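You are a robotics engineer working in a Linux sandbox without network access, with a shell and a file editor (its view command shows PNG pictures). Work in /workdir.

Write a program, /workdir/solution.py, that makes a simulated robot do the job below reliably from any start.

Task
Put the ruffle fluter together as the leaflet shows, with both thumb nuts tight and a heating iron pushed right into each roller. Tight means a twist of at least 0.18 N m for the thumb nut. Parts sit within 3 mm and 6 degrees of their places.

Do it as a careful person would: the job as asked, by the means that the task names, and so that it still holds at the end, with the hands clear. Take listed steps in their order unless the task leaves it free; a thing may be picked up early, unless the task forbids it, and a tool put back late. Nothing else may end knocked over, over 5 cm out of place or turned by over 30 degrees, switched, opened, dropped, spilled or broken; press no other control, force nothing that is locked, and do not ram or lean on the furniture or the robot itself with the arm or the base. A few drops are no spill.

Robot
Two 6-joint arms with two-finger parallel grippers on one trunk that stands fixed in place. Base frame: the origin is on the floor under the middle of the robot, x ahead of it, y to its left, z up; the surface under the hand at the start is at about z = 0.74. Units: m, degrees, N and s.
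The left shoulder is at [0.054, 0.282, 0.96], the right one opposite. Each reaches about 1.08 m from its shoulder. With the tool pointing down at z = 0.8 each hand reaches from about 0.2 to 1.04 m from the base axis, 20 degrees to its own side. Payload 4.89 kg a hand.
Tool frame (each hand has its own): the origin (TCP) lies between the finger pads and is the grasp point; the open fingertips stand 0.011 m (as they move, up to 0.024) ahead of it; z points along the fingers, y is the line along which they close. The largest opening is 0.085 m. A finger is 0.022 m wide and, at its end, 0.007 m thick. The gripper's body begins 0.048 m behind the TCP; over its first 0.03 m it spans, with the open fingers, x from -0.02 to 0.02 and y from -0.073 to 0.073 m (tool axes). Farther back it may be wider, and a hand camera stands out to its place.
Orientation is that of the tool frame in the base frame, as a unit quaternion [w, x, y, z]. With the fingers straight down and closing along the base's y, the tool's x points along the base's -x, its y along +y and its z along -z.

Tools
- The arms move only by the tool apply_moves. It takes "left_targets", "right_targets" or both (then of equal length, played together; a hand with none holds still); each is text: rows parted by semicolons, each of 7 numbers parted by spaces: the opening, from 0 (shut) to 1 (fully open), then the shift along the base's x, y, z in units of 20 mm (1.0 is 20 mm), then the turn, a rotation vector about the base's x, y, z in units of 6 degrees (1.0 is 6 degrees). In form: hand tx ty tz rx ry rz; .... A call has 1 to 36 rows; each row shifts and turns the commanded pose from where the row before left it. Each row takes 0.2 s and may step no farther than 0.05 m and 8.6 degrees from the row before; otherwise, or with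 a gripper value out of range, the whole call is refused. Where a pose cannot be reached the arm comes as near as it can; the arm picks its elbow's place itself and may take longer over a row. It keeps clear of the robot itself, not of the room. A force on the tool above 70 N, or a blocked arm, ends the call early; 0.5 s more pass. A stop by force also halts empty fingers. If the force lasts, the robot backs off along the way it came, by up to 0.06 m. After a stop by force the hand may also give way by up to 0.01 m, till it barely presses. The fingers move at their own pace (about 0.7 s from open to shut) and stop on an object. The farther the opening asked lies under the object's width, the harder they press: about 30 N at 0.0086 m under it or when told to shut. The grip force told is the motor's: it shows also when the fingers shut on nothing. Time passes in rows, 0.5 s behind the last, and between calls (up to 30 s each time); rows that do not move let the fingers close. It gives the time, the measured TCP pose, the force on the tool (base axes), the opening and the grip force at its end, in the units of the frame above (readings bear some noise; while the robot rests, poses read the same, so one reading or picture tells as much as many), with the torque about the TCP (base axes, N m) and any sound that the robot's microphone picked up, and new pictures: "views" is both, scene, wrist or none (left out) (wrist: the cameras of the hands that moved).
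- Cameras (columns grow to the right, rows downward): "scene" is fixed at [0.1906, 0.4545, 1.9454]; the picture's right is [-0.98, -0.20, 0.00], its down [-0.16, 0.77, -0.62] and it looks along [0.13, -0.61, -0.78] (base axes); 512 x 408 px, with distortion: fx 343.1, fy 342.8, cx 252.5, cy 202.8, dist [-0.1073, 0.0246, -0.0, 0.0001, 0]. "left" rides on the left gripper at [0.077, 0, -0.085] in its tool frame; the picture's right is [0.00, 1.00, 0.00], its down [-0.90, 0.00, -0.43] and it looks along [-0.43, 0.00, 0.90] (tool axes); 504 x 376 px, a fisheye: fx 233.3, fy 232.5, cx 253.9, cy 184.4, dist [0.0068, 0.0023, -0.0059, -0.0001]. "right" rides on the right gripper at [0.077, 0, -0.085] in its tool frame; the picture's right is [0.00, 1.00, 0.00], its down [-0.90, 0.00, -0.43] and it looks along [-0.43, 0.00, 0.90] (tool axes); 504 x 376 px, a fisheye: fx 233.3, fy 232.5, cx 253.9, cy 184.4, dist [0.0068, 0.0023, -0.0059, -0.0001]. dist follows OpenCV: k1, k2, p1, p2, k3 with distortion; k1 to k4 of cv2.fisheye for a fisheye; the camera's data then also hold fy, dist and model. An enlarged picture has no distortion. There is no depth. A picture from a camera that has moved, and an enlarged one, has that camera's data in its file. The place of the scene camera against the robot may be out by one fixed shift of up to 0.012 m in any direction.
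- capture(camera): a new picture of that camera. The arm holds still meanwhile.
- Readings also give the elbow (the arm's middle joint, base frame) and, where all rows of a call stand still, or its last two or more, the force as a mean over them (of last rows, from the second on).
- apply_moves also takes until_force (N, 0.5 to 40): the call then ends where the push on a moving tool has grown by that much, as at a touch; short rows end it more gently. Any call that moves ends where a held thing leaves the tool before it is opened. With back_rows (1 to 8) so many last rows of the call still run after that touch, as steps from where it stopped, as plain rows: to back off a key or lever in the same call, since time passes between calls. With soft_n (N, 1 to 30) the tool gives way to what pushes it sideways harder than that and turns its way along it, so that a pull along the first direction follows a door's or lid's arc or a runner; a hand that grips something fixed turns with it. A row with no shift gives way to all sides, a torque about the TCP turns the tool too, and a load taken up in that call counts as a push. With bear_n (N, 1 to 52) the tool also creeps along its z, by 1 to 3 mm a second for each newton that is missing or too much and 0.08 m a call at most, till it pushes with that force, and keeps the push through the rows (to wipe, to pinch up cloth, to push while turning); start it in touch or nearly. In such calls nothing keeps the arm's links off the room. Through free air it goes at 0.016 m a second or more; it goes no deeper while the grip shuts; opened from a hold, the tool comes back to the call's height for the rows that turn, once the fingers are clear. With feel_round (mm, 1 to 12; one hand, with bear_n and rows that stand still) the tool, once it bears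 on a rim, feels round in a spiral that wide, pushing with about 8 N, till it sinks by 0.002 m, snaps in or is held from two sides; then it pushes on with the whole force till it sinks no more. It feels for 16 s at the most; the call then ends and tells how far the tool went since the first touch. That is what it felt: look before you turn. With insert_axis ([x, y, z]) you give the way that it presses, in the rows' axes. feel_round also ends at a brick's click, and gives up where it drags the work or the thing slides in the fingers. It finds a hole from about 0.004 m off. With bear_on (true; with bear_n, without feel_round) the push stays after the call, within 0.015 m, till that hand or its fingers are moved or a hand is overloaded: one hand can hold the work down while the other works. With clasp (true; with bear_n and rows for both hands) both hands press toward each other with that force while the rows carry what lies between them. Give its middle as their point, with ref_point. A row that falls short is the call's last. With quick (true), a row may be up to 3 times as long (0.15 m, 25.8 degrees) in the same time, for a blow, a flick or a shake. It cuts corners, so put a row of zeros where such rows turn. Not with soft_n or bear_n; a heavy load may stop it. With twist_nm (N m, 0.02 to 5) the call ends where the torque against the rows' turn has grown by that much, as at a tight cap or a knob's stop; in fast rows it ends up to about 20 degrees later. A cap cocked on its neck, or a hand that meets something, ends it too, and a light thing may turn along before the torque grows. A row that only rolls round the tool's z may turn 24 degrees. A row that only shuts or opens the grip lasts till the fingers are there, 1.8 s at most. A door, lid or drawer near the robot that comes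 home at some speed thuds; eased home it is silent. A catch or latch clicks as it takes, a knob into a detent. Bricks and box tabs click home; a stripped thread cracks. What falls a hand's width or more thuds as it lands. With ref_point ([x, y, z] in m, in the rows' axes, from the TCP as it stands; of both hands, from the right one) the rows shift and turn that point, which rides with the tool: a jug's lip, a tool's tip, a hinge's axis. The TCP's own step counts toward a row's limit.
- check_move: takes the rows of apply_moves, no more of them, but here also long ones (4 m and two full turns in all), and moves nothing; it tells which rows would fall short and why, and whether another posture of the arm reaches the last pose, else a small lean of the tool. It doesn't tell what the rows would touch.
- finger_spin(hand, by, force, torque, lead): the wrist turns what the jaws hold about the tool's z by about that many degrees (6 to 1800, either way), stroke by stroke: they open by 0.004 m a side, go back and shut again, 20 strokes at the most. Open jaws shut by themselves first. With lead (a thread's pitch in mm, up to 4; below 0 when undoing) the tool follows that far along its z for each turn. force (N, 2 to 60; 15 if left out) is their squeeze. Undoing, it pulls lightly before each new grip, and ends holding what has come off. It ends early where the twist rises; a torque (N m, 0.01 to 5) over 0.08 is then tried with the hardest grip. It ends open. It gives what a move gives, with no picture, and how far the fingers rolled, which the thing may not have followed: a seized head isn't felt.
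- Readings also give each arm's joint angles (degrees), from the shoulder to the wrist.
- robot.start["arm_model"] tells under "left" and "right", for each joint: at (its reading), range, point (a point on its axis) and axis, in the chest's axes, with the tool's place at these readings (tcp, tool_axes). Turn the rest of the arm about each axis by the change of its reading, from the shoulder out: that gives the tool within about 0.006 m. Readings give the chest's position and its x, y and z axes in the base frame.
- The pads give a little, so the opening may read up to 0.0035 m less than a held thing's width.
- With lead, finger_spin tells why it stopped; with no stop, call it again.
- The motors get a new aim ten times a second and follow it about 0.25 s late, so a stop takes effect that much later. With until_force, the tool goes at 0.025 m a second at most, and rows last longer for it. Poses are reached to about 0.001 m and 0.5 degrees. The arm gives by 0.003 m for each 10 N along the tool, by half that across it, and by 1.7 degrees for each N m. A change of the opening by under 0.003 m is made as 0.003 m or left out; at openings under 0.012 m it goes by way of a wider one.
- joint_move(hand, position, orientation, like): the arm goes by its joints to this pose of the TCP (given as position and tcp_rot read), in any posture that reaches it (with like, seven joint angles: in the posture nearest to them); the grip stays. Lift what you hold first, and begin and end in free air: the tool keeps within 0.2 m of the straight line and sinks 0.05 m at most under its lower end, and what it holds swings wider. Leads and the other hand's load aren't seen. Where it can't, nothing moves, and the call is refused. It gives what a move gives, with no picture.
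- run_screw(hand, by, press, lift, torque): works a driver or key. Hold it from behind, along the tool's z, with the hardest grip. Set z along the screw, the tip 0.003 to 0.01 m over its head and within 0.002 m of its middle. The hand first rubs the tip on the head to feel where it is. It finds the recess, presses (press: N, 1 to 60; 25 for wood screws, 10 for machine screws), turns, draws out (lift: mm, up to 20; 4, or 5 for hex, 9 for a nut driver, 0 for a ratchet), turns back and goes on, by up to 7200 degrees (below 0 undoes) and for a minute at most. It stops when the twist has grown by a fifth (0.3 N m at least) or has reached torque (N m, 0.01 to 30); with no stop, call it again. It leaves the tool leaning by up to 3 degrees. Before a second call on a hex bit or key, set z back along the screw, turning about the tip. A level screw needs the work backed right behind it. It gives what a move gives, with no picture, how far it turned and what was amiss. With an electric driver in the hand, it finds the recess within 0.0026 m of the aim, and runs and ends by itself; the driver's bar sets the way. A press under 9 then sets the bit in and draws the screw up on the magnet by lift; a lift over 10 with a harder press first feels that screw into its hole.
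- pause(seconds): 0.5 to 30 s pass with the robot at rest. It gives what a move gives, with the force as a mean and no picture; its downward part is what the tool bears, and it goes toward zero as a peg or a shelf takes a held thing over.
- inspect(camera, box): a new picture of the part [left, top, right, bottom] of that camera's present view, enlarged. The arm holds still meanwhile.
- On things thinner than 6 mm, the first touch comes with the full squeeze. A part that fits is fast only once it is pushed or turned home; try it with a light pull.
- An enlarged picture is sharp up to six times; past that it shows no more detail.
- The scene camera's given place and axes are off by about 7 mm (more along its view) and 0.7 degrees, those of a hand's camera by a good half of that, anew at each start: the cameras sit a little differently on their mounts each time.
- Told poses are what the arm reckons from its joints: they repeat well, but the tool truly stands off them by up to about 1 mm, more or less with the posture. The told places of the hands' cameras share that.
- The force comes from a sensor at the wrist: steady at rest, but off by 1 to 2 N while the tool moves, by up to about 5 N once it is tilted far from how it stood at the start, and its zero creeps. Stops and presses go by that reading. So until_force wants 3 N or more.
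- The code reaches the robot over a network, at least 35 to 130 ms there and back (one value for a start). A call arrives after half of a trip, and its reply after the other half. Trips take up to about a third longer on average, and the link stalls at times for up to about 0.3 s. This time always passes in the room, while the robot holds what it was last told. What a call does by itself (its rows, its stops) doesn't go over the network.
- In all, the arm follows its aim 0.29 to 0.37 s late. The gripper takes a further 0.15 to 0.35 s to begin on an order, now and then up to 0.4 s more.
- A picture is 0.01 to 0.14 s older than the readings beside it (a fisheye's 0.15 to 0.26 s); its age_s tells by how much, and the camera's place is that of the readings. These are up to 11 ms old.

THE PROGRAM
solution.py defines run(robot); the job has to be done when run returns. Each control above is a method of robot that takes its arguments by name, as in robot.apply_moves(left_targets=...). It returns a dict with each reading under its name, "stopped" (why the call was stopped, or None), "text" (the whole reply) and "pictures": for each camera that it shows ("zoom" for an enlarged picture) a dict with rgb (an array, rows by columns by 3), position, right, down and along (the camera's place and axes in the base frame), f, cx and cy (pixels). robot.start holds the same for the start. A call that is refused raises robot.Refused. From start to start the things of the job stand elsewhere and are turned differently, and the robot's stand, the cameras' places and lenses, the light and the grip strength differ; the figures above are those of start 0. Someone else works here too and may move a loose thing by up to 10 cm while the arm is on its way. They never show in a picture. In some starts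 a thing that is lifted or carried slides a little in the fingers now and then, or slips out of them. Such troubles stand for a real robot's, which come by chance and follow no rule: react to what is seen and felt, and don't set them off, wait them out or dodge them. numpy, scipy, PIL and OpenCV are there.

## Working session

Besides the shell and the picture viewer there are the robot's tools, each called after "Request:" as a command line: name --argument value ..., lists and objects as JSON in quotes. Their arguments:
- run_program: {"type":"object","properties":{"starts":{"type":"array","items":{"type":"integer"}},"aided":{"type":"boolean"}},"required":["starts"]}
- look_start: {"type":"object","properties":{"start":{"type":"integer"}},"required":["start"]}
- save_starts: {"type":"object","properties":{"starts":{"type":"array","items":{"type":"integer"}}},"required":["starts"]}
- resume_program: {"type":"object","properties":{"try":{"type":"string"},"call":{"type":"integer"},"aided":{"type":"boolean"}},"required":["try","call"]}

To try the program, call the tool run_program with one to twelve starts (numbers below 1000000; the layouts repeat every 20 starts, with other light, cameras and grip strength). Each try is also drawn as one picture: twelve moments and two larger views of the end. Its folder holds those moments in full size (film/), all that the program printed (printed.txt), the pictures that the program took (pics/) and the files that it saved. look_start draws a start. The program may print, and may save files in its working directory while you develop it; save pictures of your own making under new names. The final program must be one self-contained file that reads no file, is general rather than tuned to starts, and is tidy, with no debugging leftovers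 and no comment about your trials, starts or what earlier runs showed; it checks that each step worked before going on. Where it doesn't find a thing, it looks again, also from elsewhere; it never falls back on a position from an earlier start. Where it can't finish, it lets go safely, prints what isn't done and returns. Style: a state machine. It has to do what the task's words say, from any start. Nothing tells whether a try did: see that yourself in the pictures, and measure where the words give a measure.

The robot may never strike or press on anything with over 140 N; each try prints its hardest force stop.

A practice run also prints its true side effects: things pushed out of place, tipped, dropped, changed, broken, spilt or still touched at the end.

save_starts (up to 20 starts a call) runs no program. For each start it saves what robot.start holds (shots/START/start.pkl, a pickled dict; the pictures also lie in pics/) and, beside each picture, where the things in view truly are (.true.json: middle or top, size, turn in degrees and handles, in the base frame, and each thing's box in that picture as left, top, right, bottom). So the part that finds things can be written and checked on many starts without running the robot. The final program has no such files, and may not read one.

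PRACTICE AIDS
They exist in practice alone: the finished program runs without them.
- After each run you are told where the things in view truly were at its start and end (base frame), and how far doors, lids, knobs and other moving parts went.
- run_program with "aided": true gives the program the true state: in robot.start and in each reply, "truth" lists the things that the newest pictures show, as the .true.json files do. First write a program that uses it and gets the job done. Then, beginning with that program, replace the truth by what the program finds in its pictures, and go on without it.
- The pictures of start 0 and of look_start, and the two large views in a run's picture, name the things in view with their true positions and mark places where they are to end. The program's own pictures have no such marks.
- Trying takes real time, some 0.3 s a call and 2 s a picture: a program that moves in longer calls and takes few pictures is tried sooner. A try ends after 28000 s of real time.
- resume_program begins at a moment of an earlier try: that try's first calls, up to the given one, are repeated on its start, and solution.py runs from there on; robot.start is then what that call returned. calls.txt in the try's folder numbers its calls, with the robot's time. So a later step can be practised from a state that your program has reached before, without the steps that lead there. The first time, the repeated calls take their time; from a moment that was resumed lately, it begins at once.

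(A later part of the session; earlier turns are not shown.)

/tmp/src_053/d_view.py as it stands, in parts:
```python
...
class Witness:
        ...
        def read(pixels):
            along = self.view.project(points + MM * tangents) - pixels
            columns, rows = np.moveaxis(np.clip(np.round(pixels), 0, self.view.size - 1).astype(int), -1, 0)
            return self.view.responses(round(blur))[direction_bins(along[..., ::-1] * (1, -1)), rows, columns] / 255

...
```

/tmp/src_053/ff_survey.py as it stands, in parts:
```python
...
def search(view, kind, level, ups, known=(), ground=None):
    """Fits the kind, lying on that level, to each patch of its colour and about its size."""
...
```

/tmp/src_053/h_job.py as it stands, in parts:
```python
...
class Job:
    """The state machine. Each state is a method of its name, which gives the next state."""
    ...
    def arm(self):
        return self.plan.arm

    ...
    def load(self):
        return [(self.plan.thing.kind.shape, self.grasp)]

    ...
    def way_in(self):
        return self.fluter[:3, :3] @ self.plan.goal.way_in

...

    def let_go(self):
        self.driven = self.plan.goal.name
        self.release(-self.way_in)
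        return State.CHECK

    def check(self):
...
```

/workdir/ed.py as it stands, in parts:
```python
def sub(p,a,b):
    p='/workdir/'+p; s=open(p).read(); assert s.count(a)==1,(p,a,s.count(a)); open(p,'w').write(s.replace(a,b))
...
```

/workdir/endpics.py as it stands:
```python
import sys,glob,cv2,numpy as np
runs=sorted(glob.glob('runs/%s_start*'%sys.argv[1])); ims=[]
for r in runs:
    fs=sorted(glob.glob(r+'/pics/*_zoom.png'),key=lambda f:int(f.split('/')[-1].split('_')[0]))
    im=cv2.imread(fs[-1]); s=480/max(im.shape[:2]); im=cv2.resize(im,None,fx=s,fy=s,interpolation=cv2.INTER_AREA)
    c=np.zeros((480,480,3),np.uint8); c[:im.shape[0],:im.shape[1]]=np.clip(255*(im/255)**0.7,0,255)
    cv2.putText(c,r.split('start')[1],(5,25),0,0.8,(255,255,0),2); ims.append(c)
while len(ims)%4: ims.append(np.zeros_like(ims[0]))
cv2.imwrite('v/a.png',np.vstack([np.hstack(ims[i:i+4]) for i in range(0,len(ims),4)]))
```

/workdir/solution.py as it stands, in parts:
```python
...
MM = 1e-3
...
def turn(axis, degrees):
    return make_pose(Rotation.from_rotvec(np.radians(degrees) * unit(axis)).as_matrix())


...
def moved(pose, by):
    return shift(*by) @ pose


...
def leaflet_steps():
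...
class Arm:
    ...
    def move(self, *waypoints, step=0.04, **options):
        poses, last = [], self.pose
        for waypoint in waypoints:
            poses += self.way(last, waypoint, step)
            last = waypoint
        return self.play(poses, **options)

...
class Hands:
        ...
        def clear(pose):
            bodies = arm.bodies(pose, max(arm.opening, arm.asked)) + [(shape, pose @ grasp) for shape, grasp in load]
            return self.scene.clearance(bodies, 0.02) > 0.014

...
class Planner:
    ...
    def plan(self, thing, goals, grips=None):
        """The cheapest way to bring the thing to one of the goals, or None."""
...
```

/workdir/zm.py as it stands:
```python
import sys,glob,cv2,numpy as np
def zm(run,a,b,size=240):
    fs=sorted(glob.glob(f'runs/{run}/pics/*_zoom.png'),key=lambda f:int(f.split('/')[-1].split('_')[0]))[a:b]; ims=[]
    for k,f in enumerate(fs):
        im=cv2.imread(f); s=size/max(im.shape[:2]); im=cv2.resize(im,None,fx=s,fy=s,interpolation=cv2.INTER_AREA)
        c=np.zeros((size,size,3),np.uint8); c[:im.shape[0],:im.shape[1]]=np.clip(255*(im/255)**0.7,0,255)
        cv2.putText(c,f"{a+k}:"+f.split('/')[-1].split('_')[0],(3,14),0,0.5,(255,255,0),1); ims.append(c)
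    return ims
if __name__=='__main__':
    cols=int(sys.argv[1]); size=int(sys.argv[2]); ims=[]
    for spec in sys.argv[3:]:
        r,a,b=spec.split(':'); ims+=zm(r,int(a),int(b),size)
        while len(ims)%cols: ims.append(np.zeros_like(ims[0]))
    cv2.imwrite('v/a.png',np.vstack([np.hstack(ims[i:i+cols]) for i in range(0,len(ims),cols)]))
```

View /workdir/v/a.png

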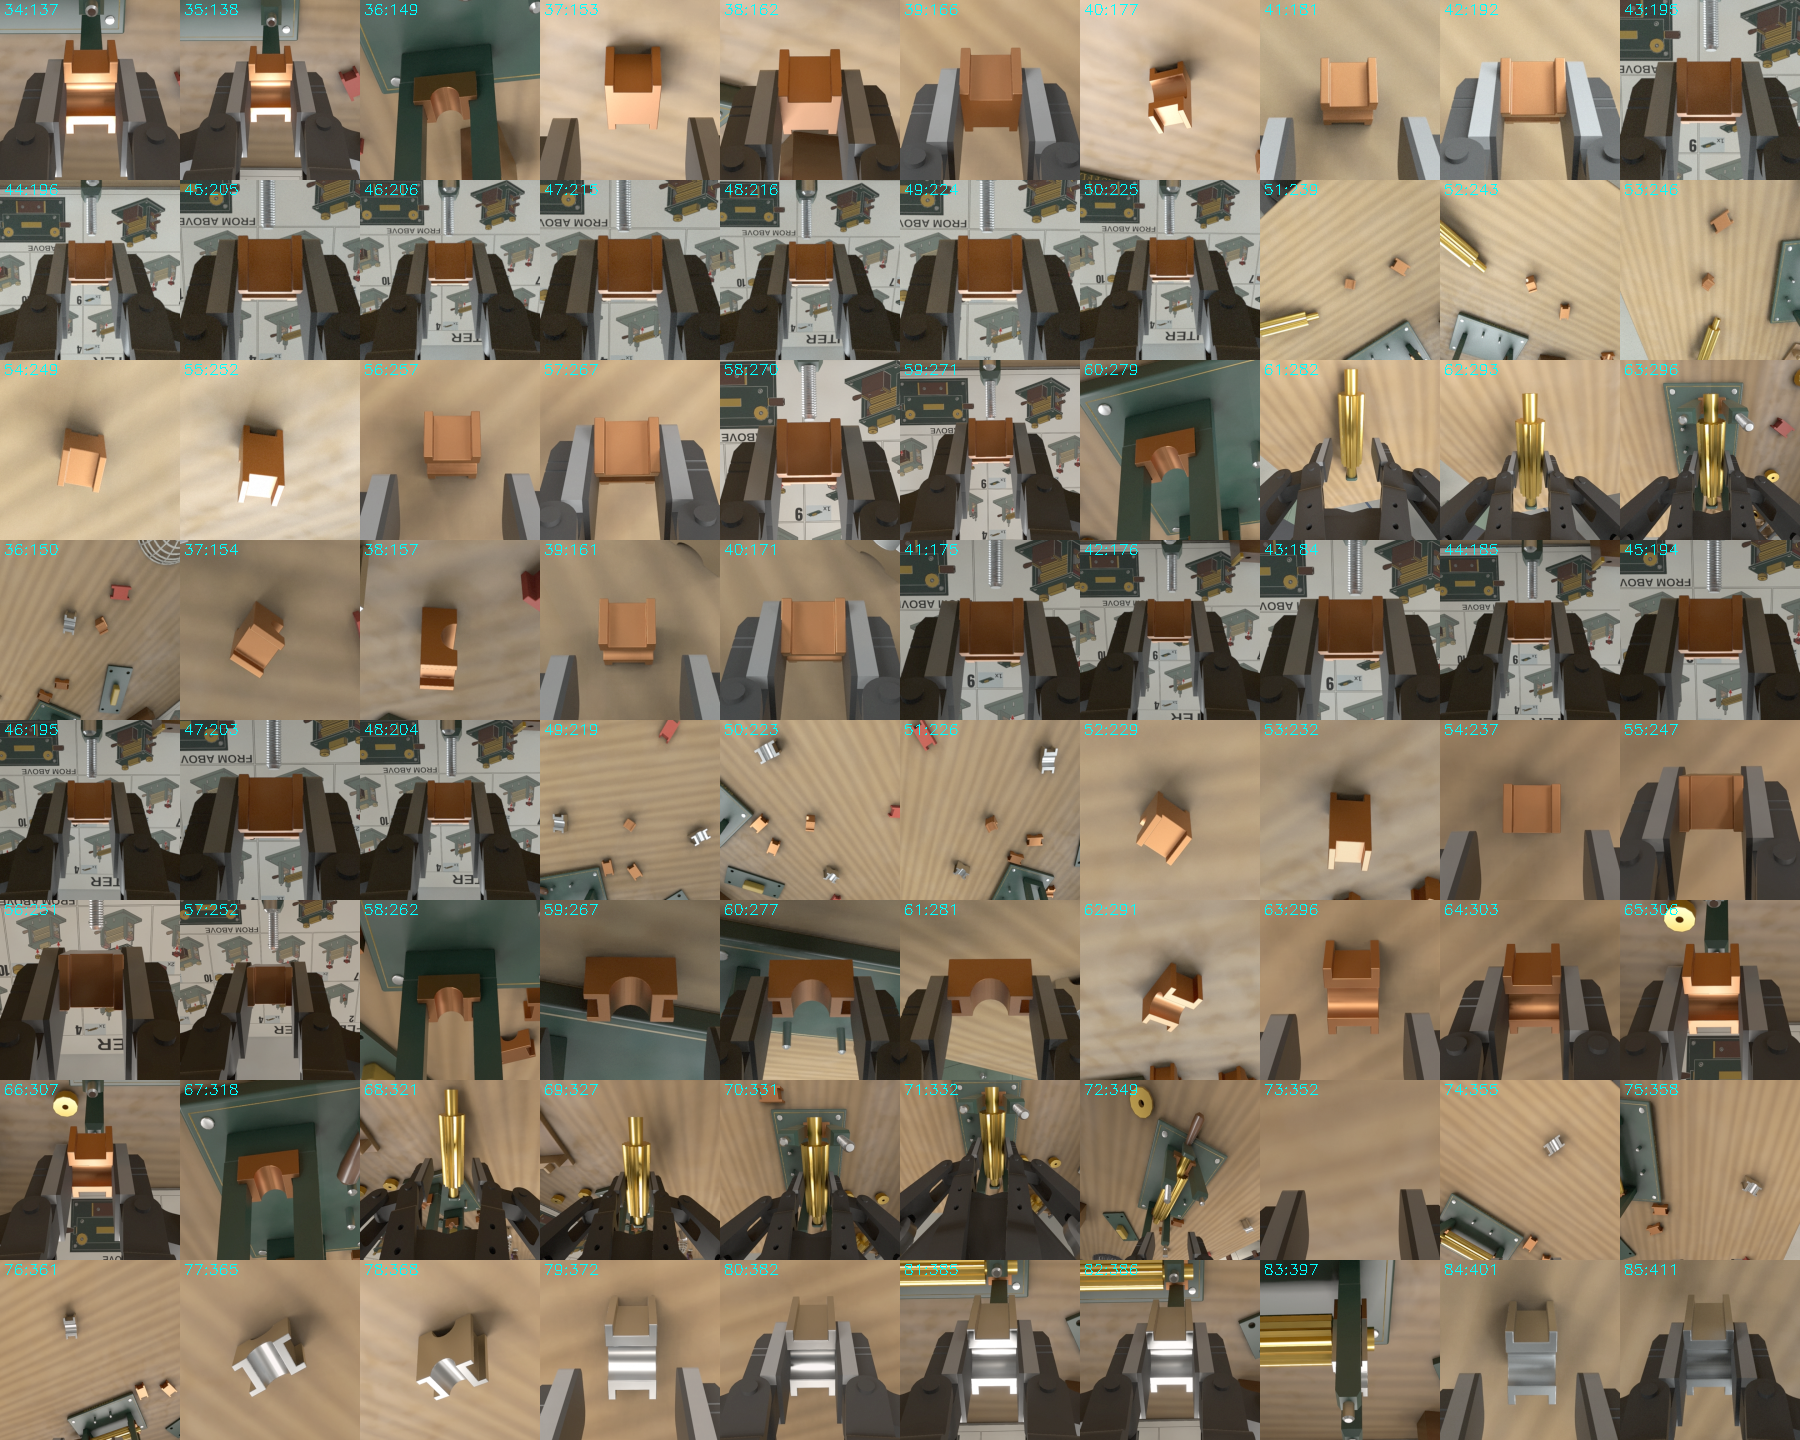

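Request:
run_program --starts '[341,342,343,344,345,347,348,350]'

```text
start 341: the program ran to its end; ended at 1817 s after 952 calls; force stops 0; side effects: none; picture: runs/054_start341/film.png
truly, at the start (base frame, m): half bearing middle [0.549, 0.324, 0.748], turned -46.0 degrees; half bearing middle [0.621, 0.164, 0.748], turned -74.0 degrees; double bearing middle [0.718, 0.256, 0.755], turned -120.0 degrees; rubber buffer middle [0.558, 0.2, 0.747], turned 11.0 degrees; half bearing middle [0.639, 0.238, 0.748], turned 69.0 degrees; half bearing middle [0.527, 0.1, 0.748], turned -89.0 degrees; double bearing middle [0.372, 0.203, 0.755], turned -69.0 degrees; rubber buffer middle [0.442, 0.387, 0.747], turned -113.0 degrees; crank roller middle [0.497, -0.057, 0.755], turned 84.0 degrees; plain roller middle [0.697, -0.254, 0.784], turned -87.0 degrees; heating iron middle [0.749, -0.237, 0.774], turned -87.0 degrees; heating iron middle [0.794, -0.235, 0.774], turned -87.0 degrees; fluter yoke middle [0.847, 0.336, 0.753], turned -169.0 degrees; feed block middle [0.766, 0.16, 0.767], turned -42.0 degrees; thumb nut middle [0.712, -0.014, 0.748], turned -66.0 degrees; thumb nut middle [0.814, -0.095, 0.748], turned -162.0 degrees
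truly, at the end (base frame, m): half bearing middle [0.65, -0.028, 0.782], turned -90.0 degrees; half bearing middle [0.65, -0.028, 0.828], turned -90.0 degrees; double bearing middle [0.65, -0.028, 0.805], turned -90.0 degrees; rubber buffer middle [0.65, -0.028, 0.842], turned -90.0 degrees; half bearing middle [0.65, 0.088, 0.782], turned 90.0 degrees; half bearing middle [0.65, 0.088, 0.828], turned -90.0 degrees; double bearing middle [0.65, 0.088, 0.805], turned 90.0 degrees; rubber buffer middle [0.65, 0.088, 0.842], turned -90.0 degrees; crank roller middle [0.649, 0.01, 0.779], turned -90.0 degrees; plain roller middle [0.65, 0.029, 0.819], turned -90.0 degrees; heating iron middle [0.65, 0.064, 0.819], turned -90.0 degrees; heating iron middle [0.65, 0.064, 0.789], turned -90.0 degrees; fluter yoke middle [0.651, 0.031, 0.863], turned -90.0 degrees; feed block middle [0.605, 0.029, 0.779], turned 92.0 degrees; thumb nut middle [0.669, -0.028, 0.864], turned 60.0 degrees; thumb nut middle [0.669, 0.088, 0.864], turned -143.0 degrees
PICK: the thumb nut is not where it was seen
PICK: the thumb nut is not where it was seen
The fluter is put together.

start 342: the program ran to its end; ended at 2114 s after 1156 calls; force stops 0; side effects: none; picture: runs/054_start342/film.png
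truly, at the start (base frame, m): half bearing middle [0.606, 0.145, 0.748], turned -7.0 degrees; half bearing middle [0.381, 0.096, 0.748], turned -108.0 degrees; double bearing middle [0.768, 0.176, 0.755], turned -148.0 degrees; rubber buffer middle [0.537, 0.323, 0.747], turned -97.0 degrees; half bearing middle [0.525, 0.04, 0.748], turned 87.0 degrees; half bearing middle [0.508, 0.106, 0.748], turned -125.0 degrees; double bearing middle [0.689, 0.061, 0.755], turned 46.0 degrees; rubber buffer middle [0.434, -0.113, 0.747], turned -34.0 degrees; crank roller middle [0.506, -0.275, 0.755], turned 68.0 degrees; plain roller middle [0.691, -0.26, 0.784], turned -95.0 degrees; heating iron middle [0.745, -0.25, 0.774], turned -95.0 degrees; heating iron middle [0.79, -0.253, 0.774], turned -95.0 degrees; fluter yoke middle [0.638, 0.252, 0.753], turned -10.0 degrees; feed block middle [0.778, 0.114, 0.767], turned 172.0 degrees; thumb nut middle [0.734, -0.05, 0.748], turned 48.0 degrees; thumb nut middle [0.679, -0.049, 0.748], turned -88.0 degrees
truly, at the end (base frame, m): half bearing middle [0.6, -0.012, 0.782], turned 90.0 degrees; half bearing middle [0.6, -0.128, 0.828], turned 90.0 degrees; double bearing middle [0.6, -0.128, 0.805], turned -90.0 degrees; rubber buffer middle [0.6, -0.128, 0.842], turned -90.0 degrees; half bearing middle [0.6, -0.128, 0.782], turned 90.0 degrees; half bearing middle [0.6, -0.012, 0.828], turned -90.0 degrees; double bearing middle [0.6, -0.012, 0.805], turned 90.0 degrees; rubber buffer middle [0.6, -0.012, 0.842], turned -90.0 degrees; crank roller middle [0.599, -0.09, 0.779], turned -90.0 degrees; plain roller middle [0.6, -0.071, 0.819], turned 90.0 degrees; heating iron middle [0.6, -0.034, 0.789], turned -90.0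 degrees; heating iron middle [0.6, -0.036, 0.819], turned -90.0 degrees; fluter yoke middle [0.601, -0.069, 0.863], turned 90.0 degrees; feed block middle [0.555, -0.069, 0.779], turned -91.0 degrees; thumb nut middle [0.619, -0.012, 0.864], turned 67.0 degrees; thumb nut middle [0.619, -0.128, 0.864], turned 50.0 degrees
PICK: the half bearing is not where it was seen
The fluter is put together.

start 343: the program ran to its end; ended at 1781 s after 875 calls; force stops 0; side effects: none; picture: runs/054_start343/film.png
truly, at the start (base frame, m): half bearing middle [0.523, -0.027, 0.748], turned -143.0 degrees; half bearing middle [0.486, 0.072, 0.748], turned -120.0 degrees; double bearing middle [0.748, -0.001, 0.755], turned -154.0 degrees; rubber buffer middle [0.563, -0.088, 0.747], turned -4.0 degrees; half bearing middle [0.575, 0.283, 0.748], turned -121.0 degrees; half bearing middle [0.553, 0.079, 0.748], turned -80.0 degrees; double bearing middle [0.792, 0.012, 0.755], turned 179.0 degrees; rubber buffer middle [0.465, -0.159, 0.747], turned 50.0 degrees; crank roller middle [0.65, -0.273, 0.774], turned -110.0 degrees; plain roller middle [0.713, -0.275, 0.784], turned -110.0 degrees; heating iron middle [0.768, -0.279, 0.774], turned -110.0 degrees; heating iron middle [0.81, -0.294, 0.774], turned -110.0 degrees; fluter yoke middle [0.741, 0.143, 0.753], turned 157.0 degrees; feed block middle [0.804, -0.079, 0.767], turned 170.0 degrees; thumb nut middle [0.824, 0.06, 0.748], turned -13.0 degrees; thumb nut middle [0.839, -0.165, 0.748], turned 62.0 degrees
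truly, at the end (base frame, m): half bearing middle [0.65, -0.128, 0.782], turned -90.0 degrees; half bearing middle [0.65, -0.128, 0.828], turned 90.0 degrees; double bearing middle [0.65, -0.128, 0.805], turned 90.0 degrees; rubber buffer middle [0.65, -0.128, 0.842], turned 91.0 degrees; half bearing middle [0.65, -0.012, 0.782], turned -90.0 degrees; half bearing middle [0.65, -0.012, 0.828], turned 90.0 degrees; double bearing middle [0.65, -0.012, 0.805], turned 90.0 degrees; rubber buffer middle [0.65, -0.012, 0.842], turned 90.0 degrees; crank roller middle [0.649, -0.091, 0.779], turned -90.0 degrees; plain roller middle [0.65, -0.071, 0.819], turned -90.0 degrees; heating iron middle [0.649, -0.036, 0.789], turned -90.0 degrees; heating iron middle [0.65, -0.036, 0.819], turned -90.0 degrees; fluter yoke middle [0.651, -0.069, 0.863], turned -90.0 degrees; feed block middle [0.605, -0.07, 0.779], turned 90.0 degrees; thumb nut middle [0.669, -0.128, 0.864], turned 73.0 degrees; thumb nut middle [0.669, -0.012, 0.864], turned 84.0 degrees
The fluter is put together.

start 344: the program ran to its end; ended at 1995 s after 1148 calls; force stops 0; side effects: none; picture: runs/054_start344/film.png
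truly, at the start (base frame, m): half bearing middle [0.567, 0.247, 0.748], turned -143.0 degrees; half bearing middle [0.687, 0.236, 0.748], turned -67.0 degrees; double bearing middle [0.694, 0.375, 0.755], turned -13.0 degrees; rubber buffer middle [0.573, 0.365, 0.747], turned 10.0 degrees; half bearing middle [0.654, 0.088, 0.748], turned -27.0 degrees; half bearing middle [0.697, 0.158, 0.748], turned -71.0 degrees; double bearing middle [0.882, 0.362, 0.755], turned -86.0 degrees; rubber buffer middle [0.782, 0.193, 0.747], turned 139.0 degrees; crank roller middle [0.688, -0.122, 0.758], turned -88.0 degrees; plain roller middle [0.842, -0.233, 0.784], turned -94.0 degrees; heating iron middle [0.896, -0.222, 0.774], turned -94.0 degrees; heating iron middle [0.94, -0.225, 0.774], turned -94.0 degrees; fluter yoke middle [0.886, 0.106, 0.753], turned -140.0 degrees; feed block middle [0.808, 0.325, 0.767], turned 153.0 degrees; thumb nut middle [0.799, -0.073, 0.748], turned 64.0 degrees; thumb nut middle [0.751, -0.121, 0.748], turned -5.0 degrees
truly, at the end (base frame, m): half bearing middle [0.75, 0.088, 0.782], turned -90.0 degrees; half bearing middle [0.75, 0.088, 0.828], turned -90.0 degrees; double bearing middle [0.75, 0.088, 0.805], turned -90.0 degrees; rubber buffer middle [0.75, -0.028, 0.842], turned -90.0 degrees; half bearing middle [0.75, -0.028, 0.782], turned -90.0 degrees; half bearing middle [0.75, -0.028, 0.828], turned -90.0 degrees; double bearing middle [0.75, -0.028, 0.805], turned -90.0 degrees; rubber buffer middle [0.75, 0.088, 0.842], turned 90.0 degrees; crank roller middle [0.75, 0.009, 0.779], turned -90.0 degrees; plain roller middle [0.75, 0.029, 0.819], turned 90.0 degrees; heating iron middle [0.75, 0.064, 0.789],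 turned -90.0 degrees; heating iron middle [0.75, 0.064, 0.819], turned -90.0 degrees; fluter yoke middle [0.751, 0.031, 0.863], turned 90.0 degrees; feed block middle [0.706, 0.031, 0.779], turned -90.0 degrees; thumb nut middle [0.769, -0.028, 0.864], turned 30.0 degrees; thumb nut middle [0.769, 0.088, 0.864], turned 21.0 degrees
The fluter is put together.

start 345: the program ran to its end; ended at 2005 s after 1122 calls; force stops 0; side effects: none; picture: runs/054_start345/film.png
truly, at the start (base frame, m): half bearing middle [0.403, 0.314, 0.748], turned -15.0 degrees; half bearing middle [0.616, 0.113, 0.748], turned -109.0 degrees; double bearing middle [0.393, 0.109, 0.755], turned 73.0 degrees; rubber buffer middle [0.634, 0.281, 0.747], turned 153.0 degrees; half bearing middle [0.465, 0.193, 0.748], turned 141.0 degrees; half bearing middle [0.412, -0.033, 0.748], turned -124.0 degrees; double bearing middle [0.709, 0.268, 0.755], turned -109.0 degrees; rubber buffer middle [0.76, -0.059, 0.747], turned 61.0 degrees; crank roller middle [0.444, -0.249, 0.763], turned -58.0 degrees; plain roller middle [0.574, -0.318, 0.784], turned -90.0 degrees; heating iron middle [0.627, -0.302, 0.774], turned -90.0 degrees; heating iron middle [0.672, -0.302, 0.774], turned -90.0 degrees; fluter yoke middle [0.73, 0.149, 0.753], turned 23.0 degrees; feed block middle [0.703, 0.028, 0.767], turned -29.0 degrees; thumb nut middle [0.692, -0.131, 0.748], turned -20.0 degrees; thumb nut middle [0.612, -0.197, 0.748], turned 126.0 degrees
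truly, at the end (base frame, m): half bearing middle [0.6, -0.128, 0.782], turned 90.0 degrees; half bearing middle [0.6, -0.128, 0.828], turned -90.0 degrees; double bearing middle [0.6, -0.012, 0.805], turned 90.0 degrees; rubber buffer middle [0.6, -0.012, 0.842], turned 90.0 degrees; half bearing middle [0.6, -0.012, 0.782], turned -90.0 degrees; half bearing middle [0.6, -0.012, 0.828], turned 90.0 degrees; double bearing middle [0.6, -0.128, 0.805], turned -90.0 degrees; rubber buffer middle [0.6, -0.128, 0.842], turned -90.0 degrees; crank roller middle [0.599, -0.09, 0.779], turned -90.0 degrees; plain roller middle [0.6, -0.071, 0.819], turned -90.0 degrees; heating iron middle [0.6, -0.036, 0.819], turned -90.0 degrees; heating iron middle [0.6, -0.034, 0.789], turned -90.0 degrees; fluter yoke middle [0.601, -0.069, 0.863], turned 90.0 degrees; feed block middle [0.555, -0.07, 0.779], turned -90.0 degrees; thumb nut middle [0.619, -0.012, 0.864], turned 85.0 degrees; thumb nut middle [0.619, -0.128, 0.864], turned -109.0 degrees
PICK: the right hand was stopped: stopped in row 4 (right hand): the held thing left the tool; the commanded pose is now the measured one
The fluter is put together.

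start 347: the program ran to its end; ended at 1782 s after 816 calls; force stops 0; side effects: none; picture: runs/054_start347/film.png
truly, at the start (base frame, m): half bearing middle [0.513, -0.08, 0.748], turned -48.0 degrees; half bearing middle [0.463, -0.03, 0.748], turned -88.0 degrees; double bearing middle [0.638, 0.142, 0.755], turned -119.0 degrees; rubber buffer middle [0.562, 0.179, 0.747], turned 59.0 degrees; half bearing middle [0.799, -0.061, 0.748], turned 62.0 degrees; half bearing middle [0.646, 0.051, 0.748], turned -59.0 degrees; double bearing middle [0.846, 0.048, 0.755], turned 62.0 degrees; rubber buffer middle [0.744, -0.225, 0.747], turned -52.0 degrees; crank roller middle [0.528, -0.322, 0.755], turned 123.0 degrees; plain roller middle [0.741, -0.375, 0.784], turned -77.0 degrees; heating iron middle [0.789, -0.348, 0.774], turned -77.0 degrees; heating iron middle [0.833, -0.338, 0.774], turned -77.0 degrees; fluter yoke middle [0.806, 0.153, 0.753], turned 103.0 degrees; feed block middle [0.498, -0.135, 0.767], turned -171.0 degrees; thumb nut middle [0.764, -0.175, 0.748], turned 174.0 degrees; thumb nut middle [0.733, -0.129, 0.748], turned -109.0 degrees
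truly, at the end (base frame, m): half bearing middle [0.65, -0.178, 0.782], turned 90.0 degrees; half bearing middle [0.65, -0.062, 0.828], turned 90.0 degrees; double bearing middle [0.65, -0.062, 0.805], turned -90.0 degrees; rubber buffer middle [0.65, -0.178, 0.842], turned 90.0 degrees; half bearing middle [0.65, -0.062, 0.782], turned 90.0 degrees; half bearing middle [0.65, -0.178, 0.828], turned -90.0 degrees; double bearing middle [0.65, -0.178, 0.805], turned 90.0 degrees; rubber buffer middle [0.65, -0.062, 0.842], turned -90.0 degrees; crank roller middle [0.649, -0.14, 0.779], turned -90.0 degrees; plain roller middle [0.65, -0.121, 0.819], turned 90.0 degrees; heating iron middle [0.65, -0.086, 0.789], turned -90.0 degrees; heating iron middle [0.65, -0.086, 0.819], turned -90.0 degrees; fluter yoke middle [0.651, -0.119, 0.863], turned -90.0 degrees; feed block middle [0.605, -0.121, 0.779], turned -90.0 degrees; thumb nut middle [0.669, -0.062, 0.864], turned -160.0 degrees; thumb nut middle [0.669, -0.178, 0.864], turned -8.0 degrees
The fluter is put together.

start 348: the program ran to its end; ended at 2752 s after 1215 calls; force stops 0; side effects: none; picture: runs/054_start348/film.png
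truly, at the start (base frame, m): half bearing middle [0.727, 0.144, 0.748], turned 121.0 degrees; half bearing middle [0.645, 0.221, 0.748], turned -97.0 degrees; double bearing middle [0.578, 0.011, 0.755], turned 17.0 degrees; rubber buffer middle [0.999, 0.3, 0.747], turned -43.0 degrees; half bearing middle [0.698, 0.271, 0.748], turned 18.0 degrees; half bearing middle [0.546, 0.114, 0.748], turned -81.0 degrees; double bearing middle [0.723, 0.4, 0.755], turned 175.0 degrees; rubber buffer middle [0.832, 0.14, 0.747], turned -17.0 degrees; crank roller middle [0.602, -0.16, 0.755], turned 80.0 degrees; plain roller middle [0.842, -0.177, 0.784], turned -105.0 degrees; heating iron middle [0.897, -0.176, 0.774], turned -105.0 degrees; heating iron middle [0.941, -0.188, 0.774], turned -105.0 degrees; fluter yoke middle [0.918, 0.19, 0.753], turned 78.0 degrees; feed block middle [0.842, 0.048, 0.767], turned 125.0 degrees; thumb nut middle [0.9, -0.031, 0.748], turned 4.0 degrees; thumb nut middle [0.825, -0.06, 0.748], turned 46.0 degrees
truly, at the end (base frame, m): half bearing middle [0.75, -0.028, 0.782], turned -90.0 degrees; half bearing middle [0.75, 0.088, 0.828], turned -90.0 degrees; double bearing middle [0.75, 0.088, 0.805], turned -90.0 degrees; rubber buffer middle [0.75, -0.027, 0.842], turned -90.0 degrees; half bearing middle [0.75, 0.088, 0.782], turned -90.0 degrees; half bearing middle [0.75, -0.028, 0.828], turned -90.0 degrees; double bearing middle [0.75, -0.028, 0.805], turned -90.0 degrees; rubber buffer middle [0.75, 0.089, 0.842], turned 90.0 degrees; crank roller middle [0.749, 0.01, 0.779], turned -90.0 degrees; plain roller middle [0.75, 0.029, 0.819], turned -90.0 degrees; heating iron middle [0.75, 0.064, 0.789], turned -90.0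 degrees; heating iron middle [0.75, 0.064, 0.819], turned -90.0 degrees; fluter yoke middle [0.751, 0.031, 0.863], turned -90.0 degrees; feed block middle [0.705, 0.03, 0.779], turned -90.0 degrees; thumb nut middle [0.769, -0.028, 0.864], turned 85.0 degrees; thumb nut middle [0.769, 0.088, 0.864], turned -102.0 degrees
CARRY: the left hand was stopped: stopped in row 10 (left hand): the held thing left the tool; the commanded pose is now the measured one
CARRY: the left hand was stopped: stopped in row 6 (left hand): the held thing left the tool; the commanded pose is now the measured one
CARRY: the right hand was stopped: stopped in row 9 (right hand): the held thing left the tool; the commanded pose is now the measured one
The fluter is put together.

start 350: the program ran to its end; ended at 2656 s after 1407 calls; force stops 0; side effects: none; picture: runs/054_start350/film.png
truly, at the start (base frame, m): half bearing middle [0.783, 0.088, 0.748], turned -169.0 degrees; half bearing middle [0.478, 0.18, 0.748], turned -111.0 degrees; double bearing middle [0.413, 0.285, 0.755], turned -51.0 degrees; rubber buffer middle [0.759, 0.388, 0.747], turned 12.0 degrees; half bearing middle [0.517, 0.119, 0.748], turned 87.0 degrees; half bearing middle [0.465, 0.085, 0.748], turned -81.0 degrees; double bearing middle [0.844, 0.223, 0.755], turned -173.0 degrees; rubber buffer middle [0.495, 0.302, 0.747], turned 30.0 degrees; crank roller middle [0.668, -0.099, 0.755], turned 5.0 degrees; plain roller middle [0.643, -0.249, 0.784], turned -87.0 degrees; heating iron middle [0.695, -0.231, 0.774], turned -87.0 degrees; heating iron middle [0.74, -0.229, 0.774], turned -87.0 degrees; fluter yoke middle [0.691, 0.219, 0.753], turned -97.0 degrees; feed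 block middle [0.796, 0.152, 0.767], turned -165.0 degrees; thumb nut middle [0.728, 0.052, 0.748], turned -45.0 degrees; thumb nut middle [0.804, -0.039, 0.748], turned -19.0 degrees
truly, at the end (base frame, m): half bearing middle [0.65, -0.028, 0.782], turned -90.0 degrees; half bearing middle [0.65, 0.088, 0.828], turned 90.0 degrees; double bearing middle [0.65, 0.088, 0.805], turned -90.0 degrees; rubber buffer middle [0.65, 0.088, 0.842], turned 90.0 degrees; half bearing middle [0.65, 0.088, 0.782], turned 90.0 degrees; half bearing middle [0.65, -0.028, 0.828], turned -90.0 degrees; double bearing middle [0.65, -0.028, 0.805], turned -90.0 degrees; rubber buffer middle [0.65, -0.028, 0.842], turned 90.0 degrees; crank roller middle [0.649, 0.009, 0.779], turned -90.0 degrees; plain roller middle [0.65, 0.029, 0.819], turned 90.0 degrees; heating iron middle [0.65, 0.065, 0.819], turned -90.0 degrees; heating iron middle [0.65, 0.064, 0.789], turned -90.0 degrees; fluter yoke middle [0.651, 0.031, 0.863], turned 90.0 degrees; feed block middle [0.605, 0.03, 0.779], turned -90.0 degrees; thumb nut middle [0.669, -0.028, 0.864], turned 116.0 degrees; thumb nut middle [0.669, 0.088, 0.864], turned 80.0 degrees
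PICK: the double bearing is not where it was seen
CARRY: the left hand was stopped: stopped in row 5 (left hand): the held thing left the tool; the commanded pose is now the measured one
The fluter is put together.
```

```bash
cd /workdir; python3 endpics.py 054; cp v/a.png v/end54.png; python3 zm.py 6 320 054_start342:-12:999 054_start345:-12:999
```

```text
(no output)
```

View /workdir/v/end54.png

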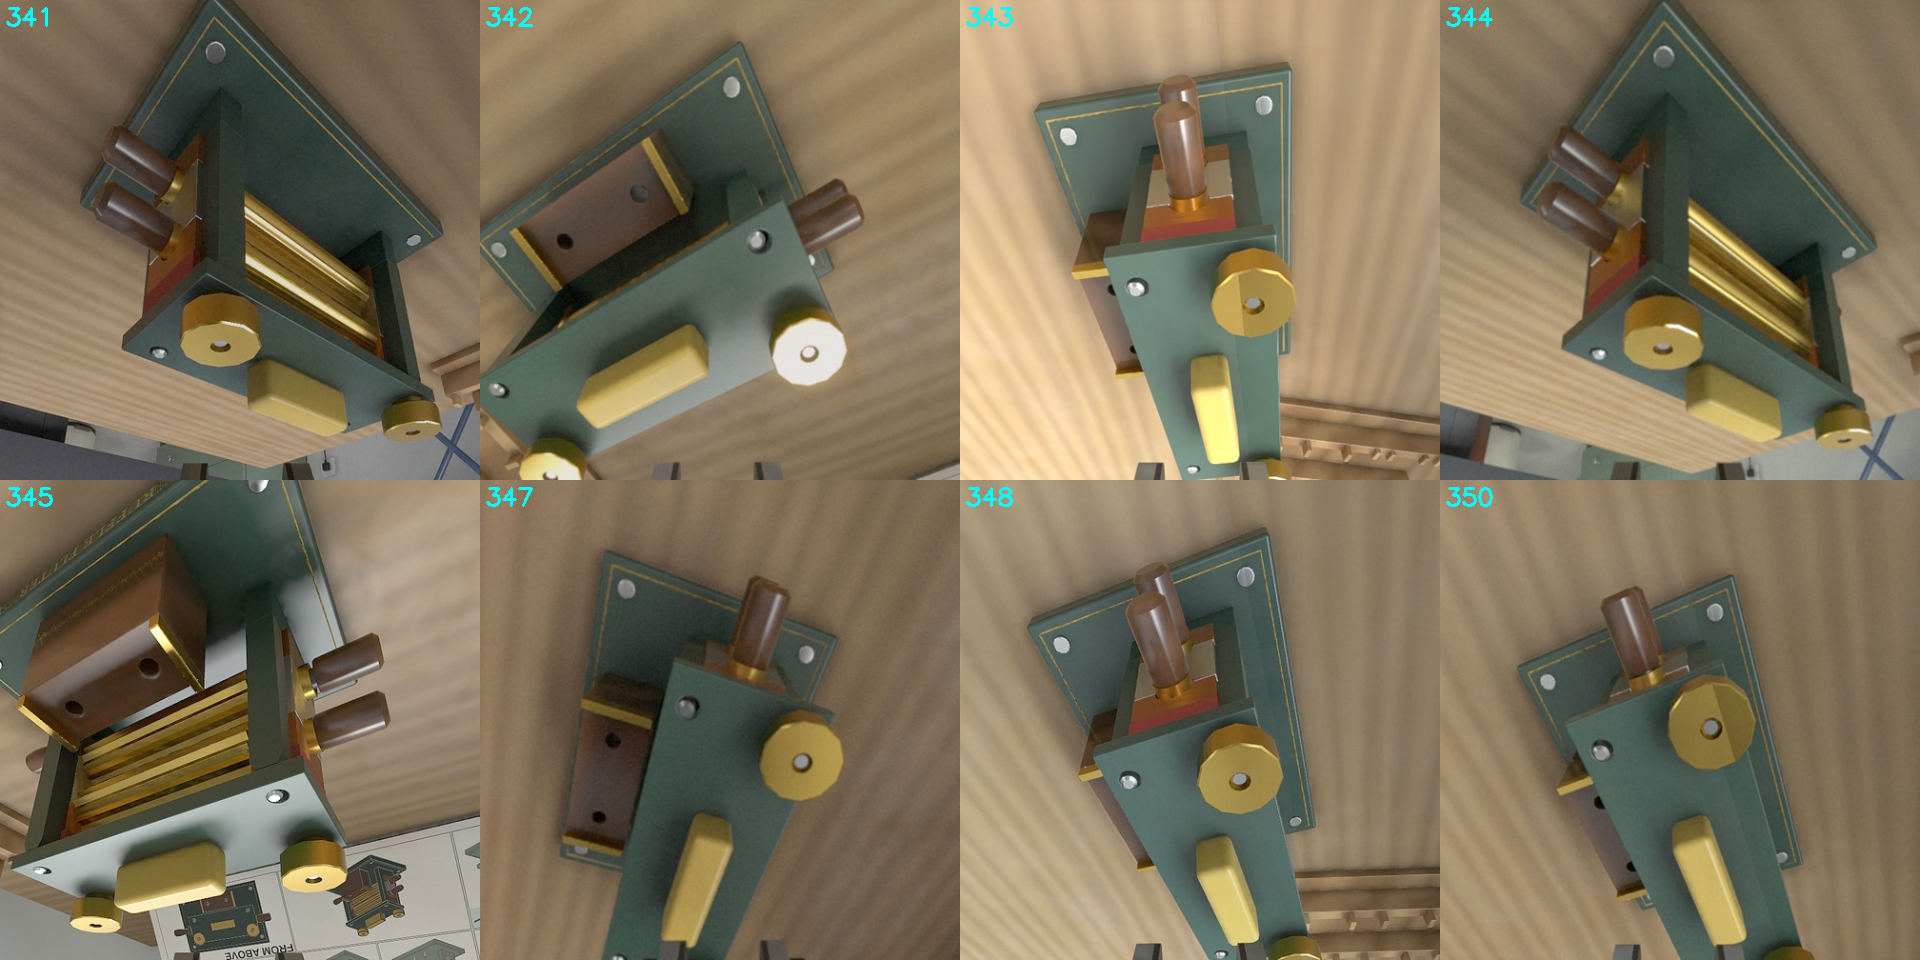

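View /workdir/v/a.png

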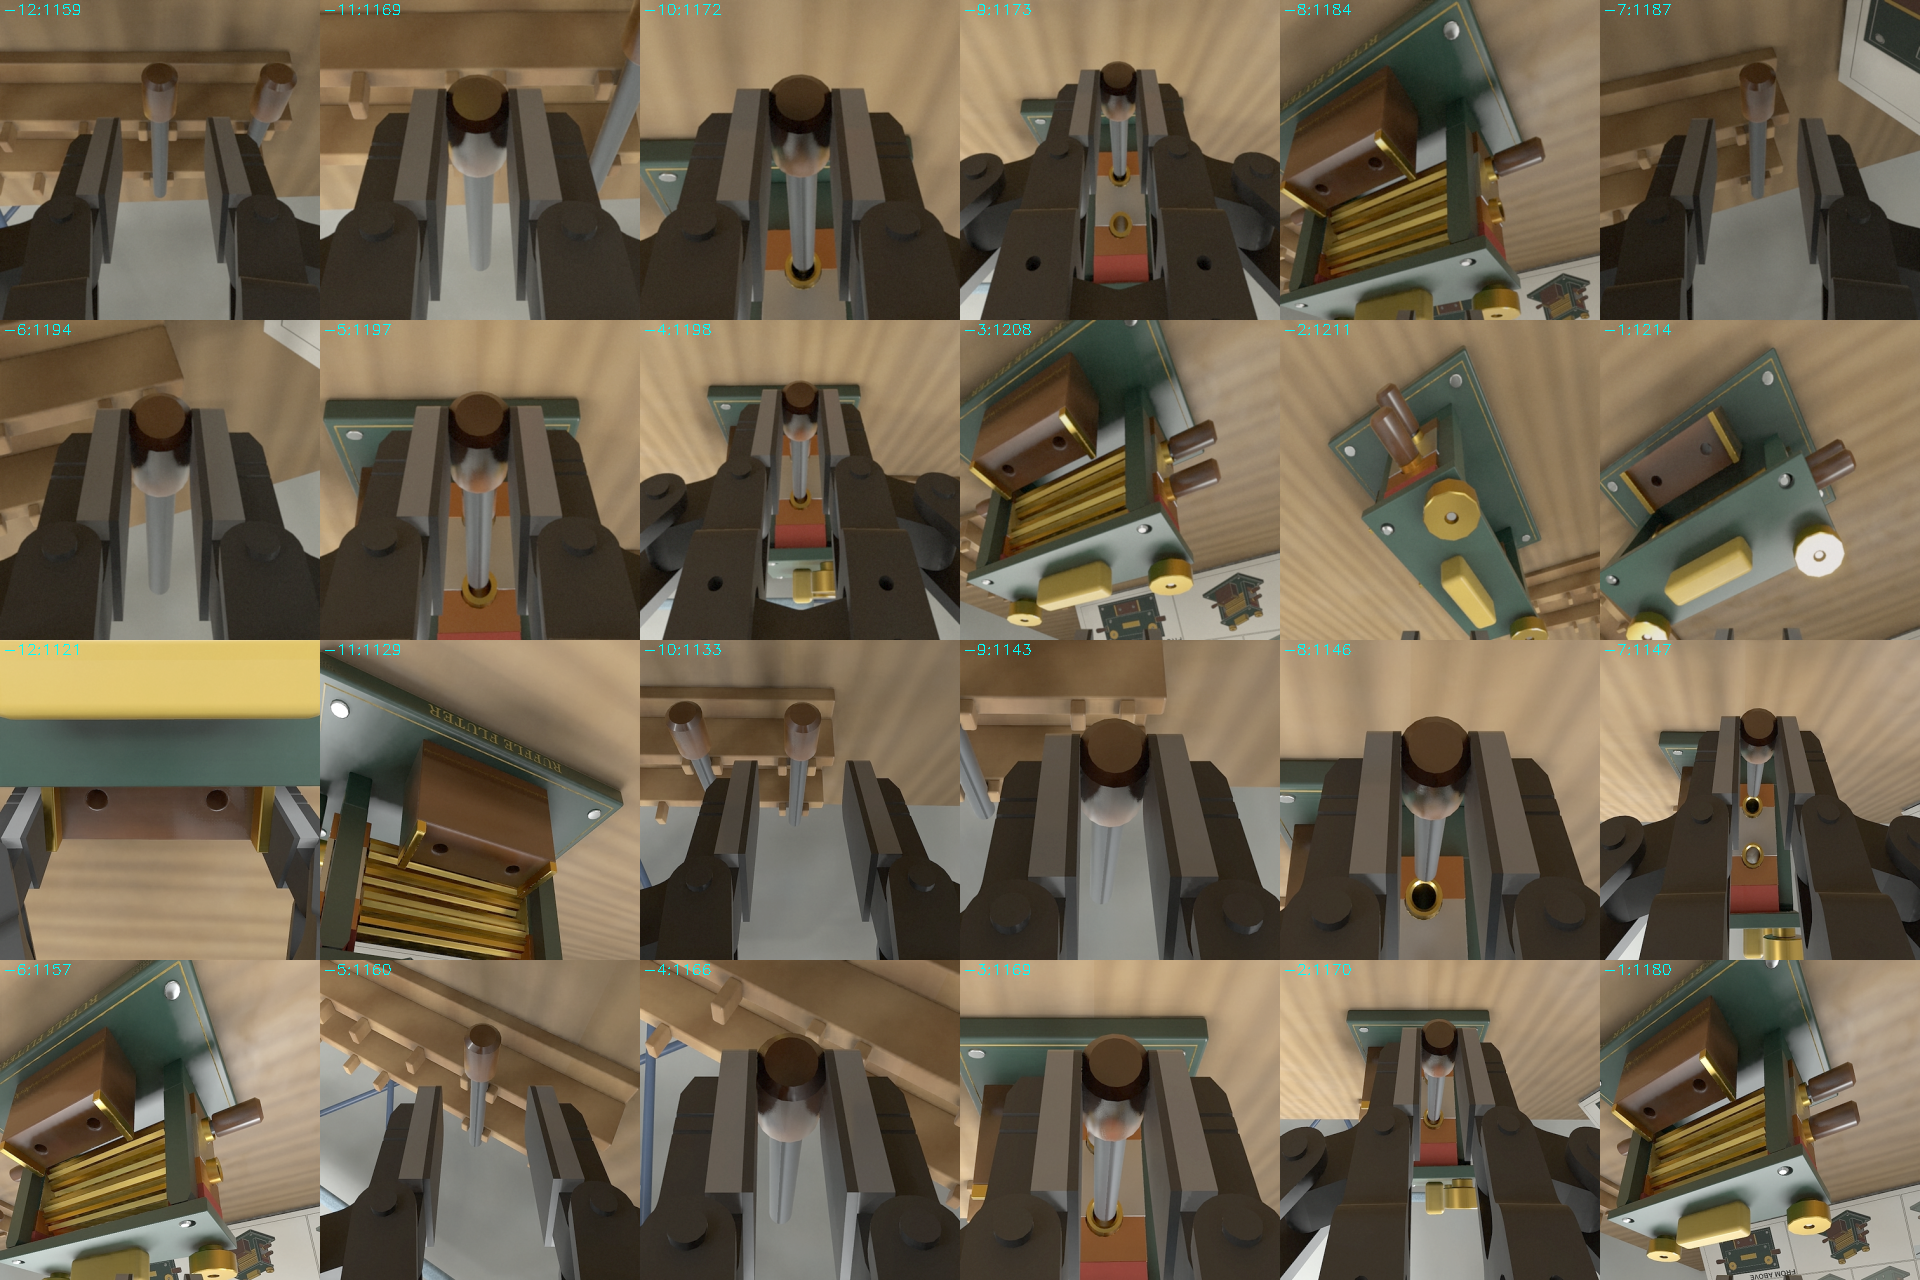

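```bash
cd /workdir; python3 - <<'E'
import glob,re
for f in sorted(glob.glob('runs/03[89]*/log.txt')+glob.glob('runs/046*/log.txt')+glob.glob('runs/051*/log.txt')):
    s=open(f).read()
    for blk in s.split('CHOOSE call')[1:]:
        m=re.search(r'plan (\w+) heating iron .*-> (\w+) heating iron tilts (\d+) (\d+) grip (\[.*?\])',blk)
        if not m or 'INSERT' not in blk: continue
        ins=blk[blk.rindex('INSERT'):]
        at=re.findall(r'   at (\[.*?\]) (\[.*?\]) force (\[.*?\])',ins); ch=re.findall(r'heating iron share ([\d.]+) merit \S+ vs start (\[.*?\])',ins[ins.index('CHECK'):] if 'CHECK' in ins else '')
        print(f.split('/')[1][-8:],m[1][0],m[2][:2],m[4],blk.count('INSERT'),'S' if 'stop' in ins else '-',at[0][0] if at else '',at[0][2] if at else '',' '.join(f'{a}:{b.split(",")[0][1:]}' for a,b in ch))
E
```

```text
start121 l lo 30 1 S [-0.8, -0.1, -0.8] [0.3, 0.8, 0.1] 0.64:-2.0
start121 l up 30 1 S [-1.2, 0.3, 0.4] [0.4, 0.9, -0.8] 0.69:-2.3
start127 r lo 30 1 S [0.4, -0.5, 0.3] [1.9, -0.6, 0.0] 0.66:-2.4
start127 r up 30 1 S [0.3, -0.4, 0.4] [0.2, 0.2, 0.2] 0.66:-2.2
start130 l lo 30 1 S [-1.0, 0.0, -0.1] [-2.1, 2.0, 0.9] 0.67:-2.3
start132 l lo 30 1 S [1.6, -0.6, -1.3] [-0.5, 1.6, -2.4] 0.68:-2.0
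start132 l up 30 1 S [1.0, 0.1, -0.1] [-0.8, 2.5, -2.3] 0.62:-1.7 0.66:-1.8
start146 r lo 41 1 S [-0.1, -0.4, 0.1] [1.3, 0.8, -1.0] 0.72:-1.5
start146 r up 41 1 S [0.1, -0.3, -0.5] [2.2, 1.8, -0.1] 0.56:-2.0 0.68:-2.1
start150 l lo 30 1 S [-0.4, 0.0, -0.7] [-0.8, 2.9, 2.3] 0.64:-2.3
start150 l up 30 1 S [-1.1, 0.3, -0.4] [-0.6, 2.7, 2.1] 0.67:-2.1
start153 r lo 41 1 S [-0.7, 0.0, -0.1] [-0.7, 1.3, 0.1] 0.68:-1.5
start153 r up 41 1 S [0.8, -1.1, 0.1] [-0.2, 1.3, 0.2] 0.61:-2.3 0.72:-2.0
start216 r lo 52 1 S [-0.8, 0.0, 0.2] [-2.2, 0.2, 3.0] 0.74:-2.1
start216 r up 52 1 S [-1.1, 0.0, 0.4] [-2.2, -0.8, 3.3] 0.68:-4.2
start217 l lo 30 1 S [-0.7, 1.0, -0.2] [-1.3, 2.7, -0.8] 0.66:-1.8
start217 l up 15 2 S [-0.0, -0.2, -0.7] [-0.1, 0.6, -0.4] 0.56:-2.0 0.77:-2.0
start218 l lo 30 1 S [-0.5, 0.4, 0.1] [-1.2, 0.9, -1.0] 0.61:-1.8 0.62:-2.4
start218 l up 30 1 S [-0.4, 0.5, 0.2] [-1.5, 1.2, -2.3] 0.66:-1.5
start219 l lo 30 1 S [-0.0, 0.1, -0.4] [-1.5, 1.9, 0.5] 0.64:-1.8
start219 r up 33 1 S [-0.1, 0.0, 0.2] [0.0, 2.2, -2.3] 0.67:-2.0
start237 l lo 30 1 S [0.4, -0.3, -0.5] [-0.5, 1.1, -2.5] 0.68:-2.2
start237 l up 30 1 S [1.1, -0.3, -0.7] [-0.3, 2.0, -1.9] 0.63:-2.4
start249 l lo 30 1 S [0.4, 0.3, -0.7] [2.2, 0.6, -0.6] 0.65:-1.4
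start249 l up 30 1 S [1.0, 0.5, -0.5] [1.5, 0.3, -0.4] 0.57:-1.4 0.54:-2.0 0.63:-2.0
start266 r lo 41 1 S [-1.2, -0.0, 0.6] [-0.6, -0.5, -0.2] 0.67:-2.7
start266 r up 41 1 S [0.0, -0.5, 0.2] [-0.5, 1.2, -0.4] 0.58:-2.0 0.62:-1.8 0.62:-2.3
start293 r lo 41 1 S [1.0, 0.1, -0.2] [2.9, 2.9, -1.0] 0.65:-1.8
start293 r up 41 1 S [0.6, 0.0, -0.6] [2.4, 3.0, -1.1] 0.65:-2.5
start206 r lo 41 1 S [-0.0, 0.1, 0.2] [-0.1, -1.1, 0.2] 0.78:-1.6
start206 r up 41 1 S [1.2, 0.4, 0.5] [0.1, -1.1, 0.1] 0.49:-2.2 0.68:-3.2
start216 r lo 52 1 S [-0.9, -0.9, 0.7] [-2.6, 0.5, 2.6] 0.76:-1.4
start216 r up 52 1 S [1.5, 0.1, 0.2] [-2.2, -0.4, 2.8] 0.65:-2.0
start217 l lo 30 1 S [-1.3, 0.2, -0.4] [-0.5, 1.0, -0.8] 0.7:-1.5
start217 l up 30 1 S [-0.1, 0.6, -0.2] [-1.4, 1.9, -0.2] 0.57:-1.7 0.74:-1.8
start237 l lo 30 1 S [2.5, -0.0, -0.3] [-0.7, 2.5, -2.8] 0.58:-2.1 0.71:-1.9
start237 l up 30 1 S [1.1, -0.2, 0.0] [0.2, 1.3, -2.1] 0.6:-2.2 0.83:-1.8
start266 r lo 41 1 S [0.7, -0.4, 0.3] [-0.4, -1.0, -0.9] 0.62:-3.3 0.67:-3.1
start266 r up 41 1 S [-0.0, -0.3, 0.6] [-0.6, 0.8, -1.3] 0.65:-2.0
start293 r lo 41 1 S [0.6, -0.0, 0.5] [2.2, 3.3, -1.8] 0.64:-2.3
start293 r up 41 1 S [0.2, -0.8, -0.9] [3.3, 3.7, -1.1] 0.67:-2.2
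```

```bash
cd /workdir; python3 - <<'E'
from ed import *
sub('src/h_job.py','''    def let_go(self):
        self.driven''','''    def let_go(self):
        """The hand gives way after a touch, so that a part whose weight cannot take it home gets a last push."""
        if self.plan.goal.way_in @ Z == 0:
            self.arm.move(moved(self.arm.pose, 2 * MM * self.way_in))
        self.driven''')
E
python3 build.py; diff /tmp/final_053.py solution.py; awk 'length>120' solution.py | wc -l
python3 - <<'E'
import importlib.util,pickle,glob,numpy as np,types,sys
s=importlib.util.spec_from_file_location('s','solution.py');m=importlib.util.module_from_spec(s);sys.modules['s']=m;s.loader.exec_module(m)
print([(st.name,bool(st.way_in@m.Z==0)) for st in m.leaflet_steps() if st.way_in@m.Z==0])
start=pickle.load(open('runs/051_start206/start.pkl','rb')); calls=[]
class R:
    Refused=RuntimeError
    def apply_moves(self,**a): calls.append(a); return {**start,'stopped':None}
R.start=start; job=m.Job(R()); job.release=lambda back:None; job.fluter=m.turn(m.Z,-90)
for st in (job.scene.steps[-1],job.scene.steps[0]):
    job.plan=types.SimpleNamespace(goal=st,arm=job.hands.arms[0]); print(st.name,job.let_go(),calls); calls.clear()
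E
cp solution.py /tmp/final_055.py
```

```text
2218a2219,2221
>         """The hand gives way after a touch, so that a part whose weight cannot take it home gets a last push."""
>         if self.plan.goal.way_in @ Z == 0:
>             self.arm.move(moved(self.arm.pose, 2 * MM * self.way_in))
0
[('lower heating iron', True), ('upper heating iron', True)]
upper heating iron State.CHECK [{'right_targets': '1.00000 0.00000 -0.10000 0.00000 0.00000 0.00000 0.00000'}]
left lower half bearing State.CHECK []
```

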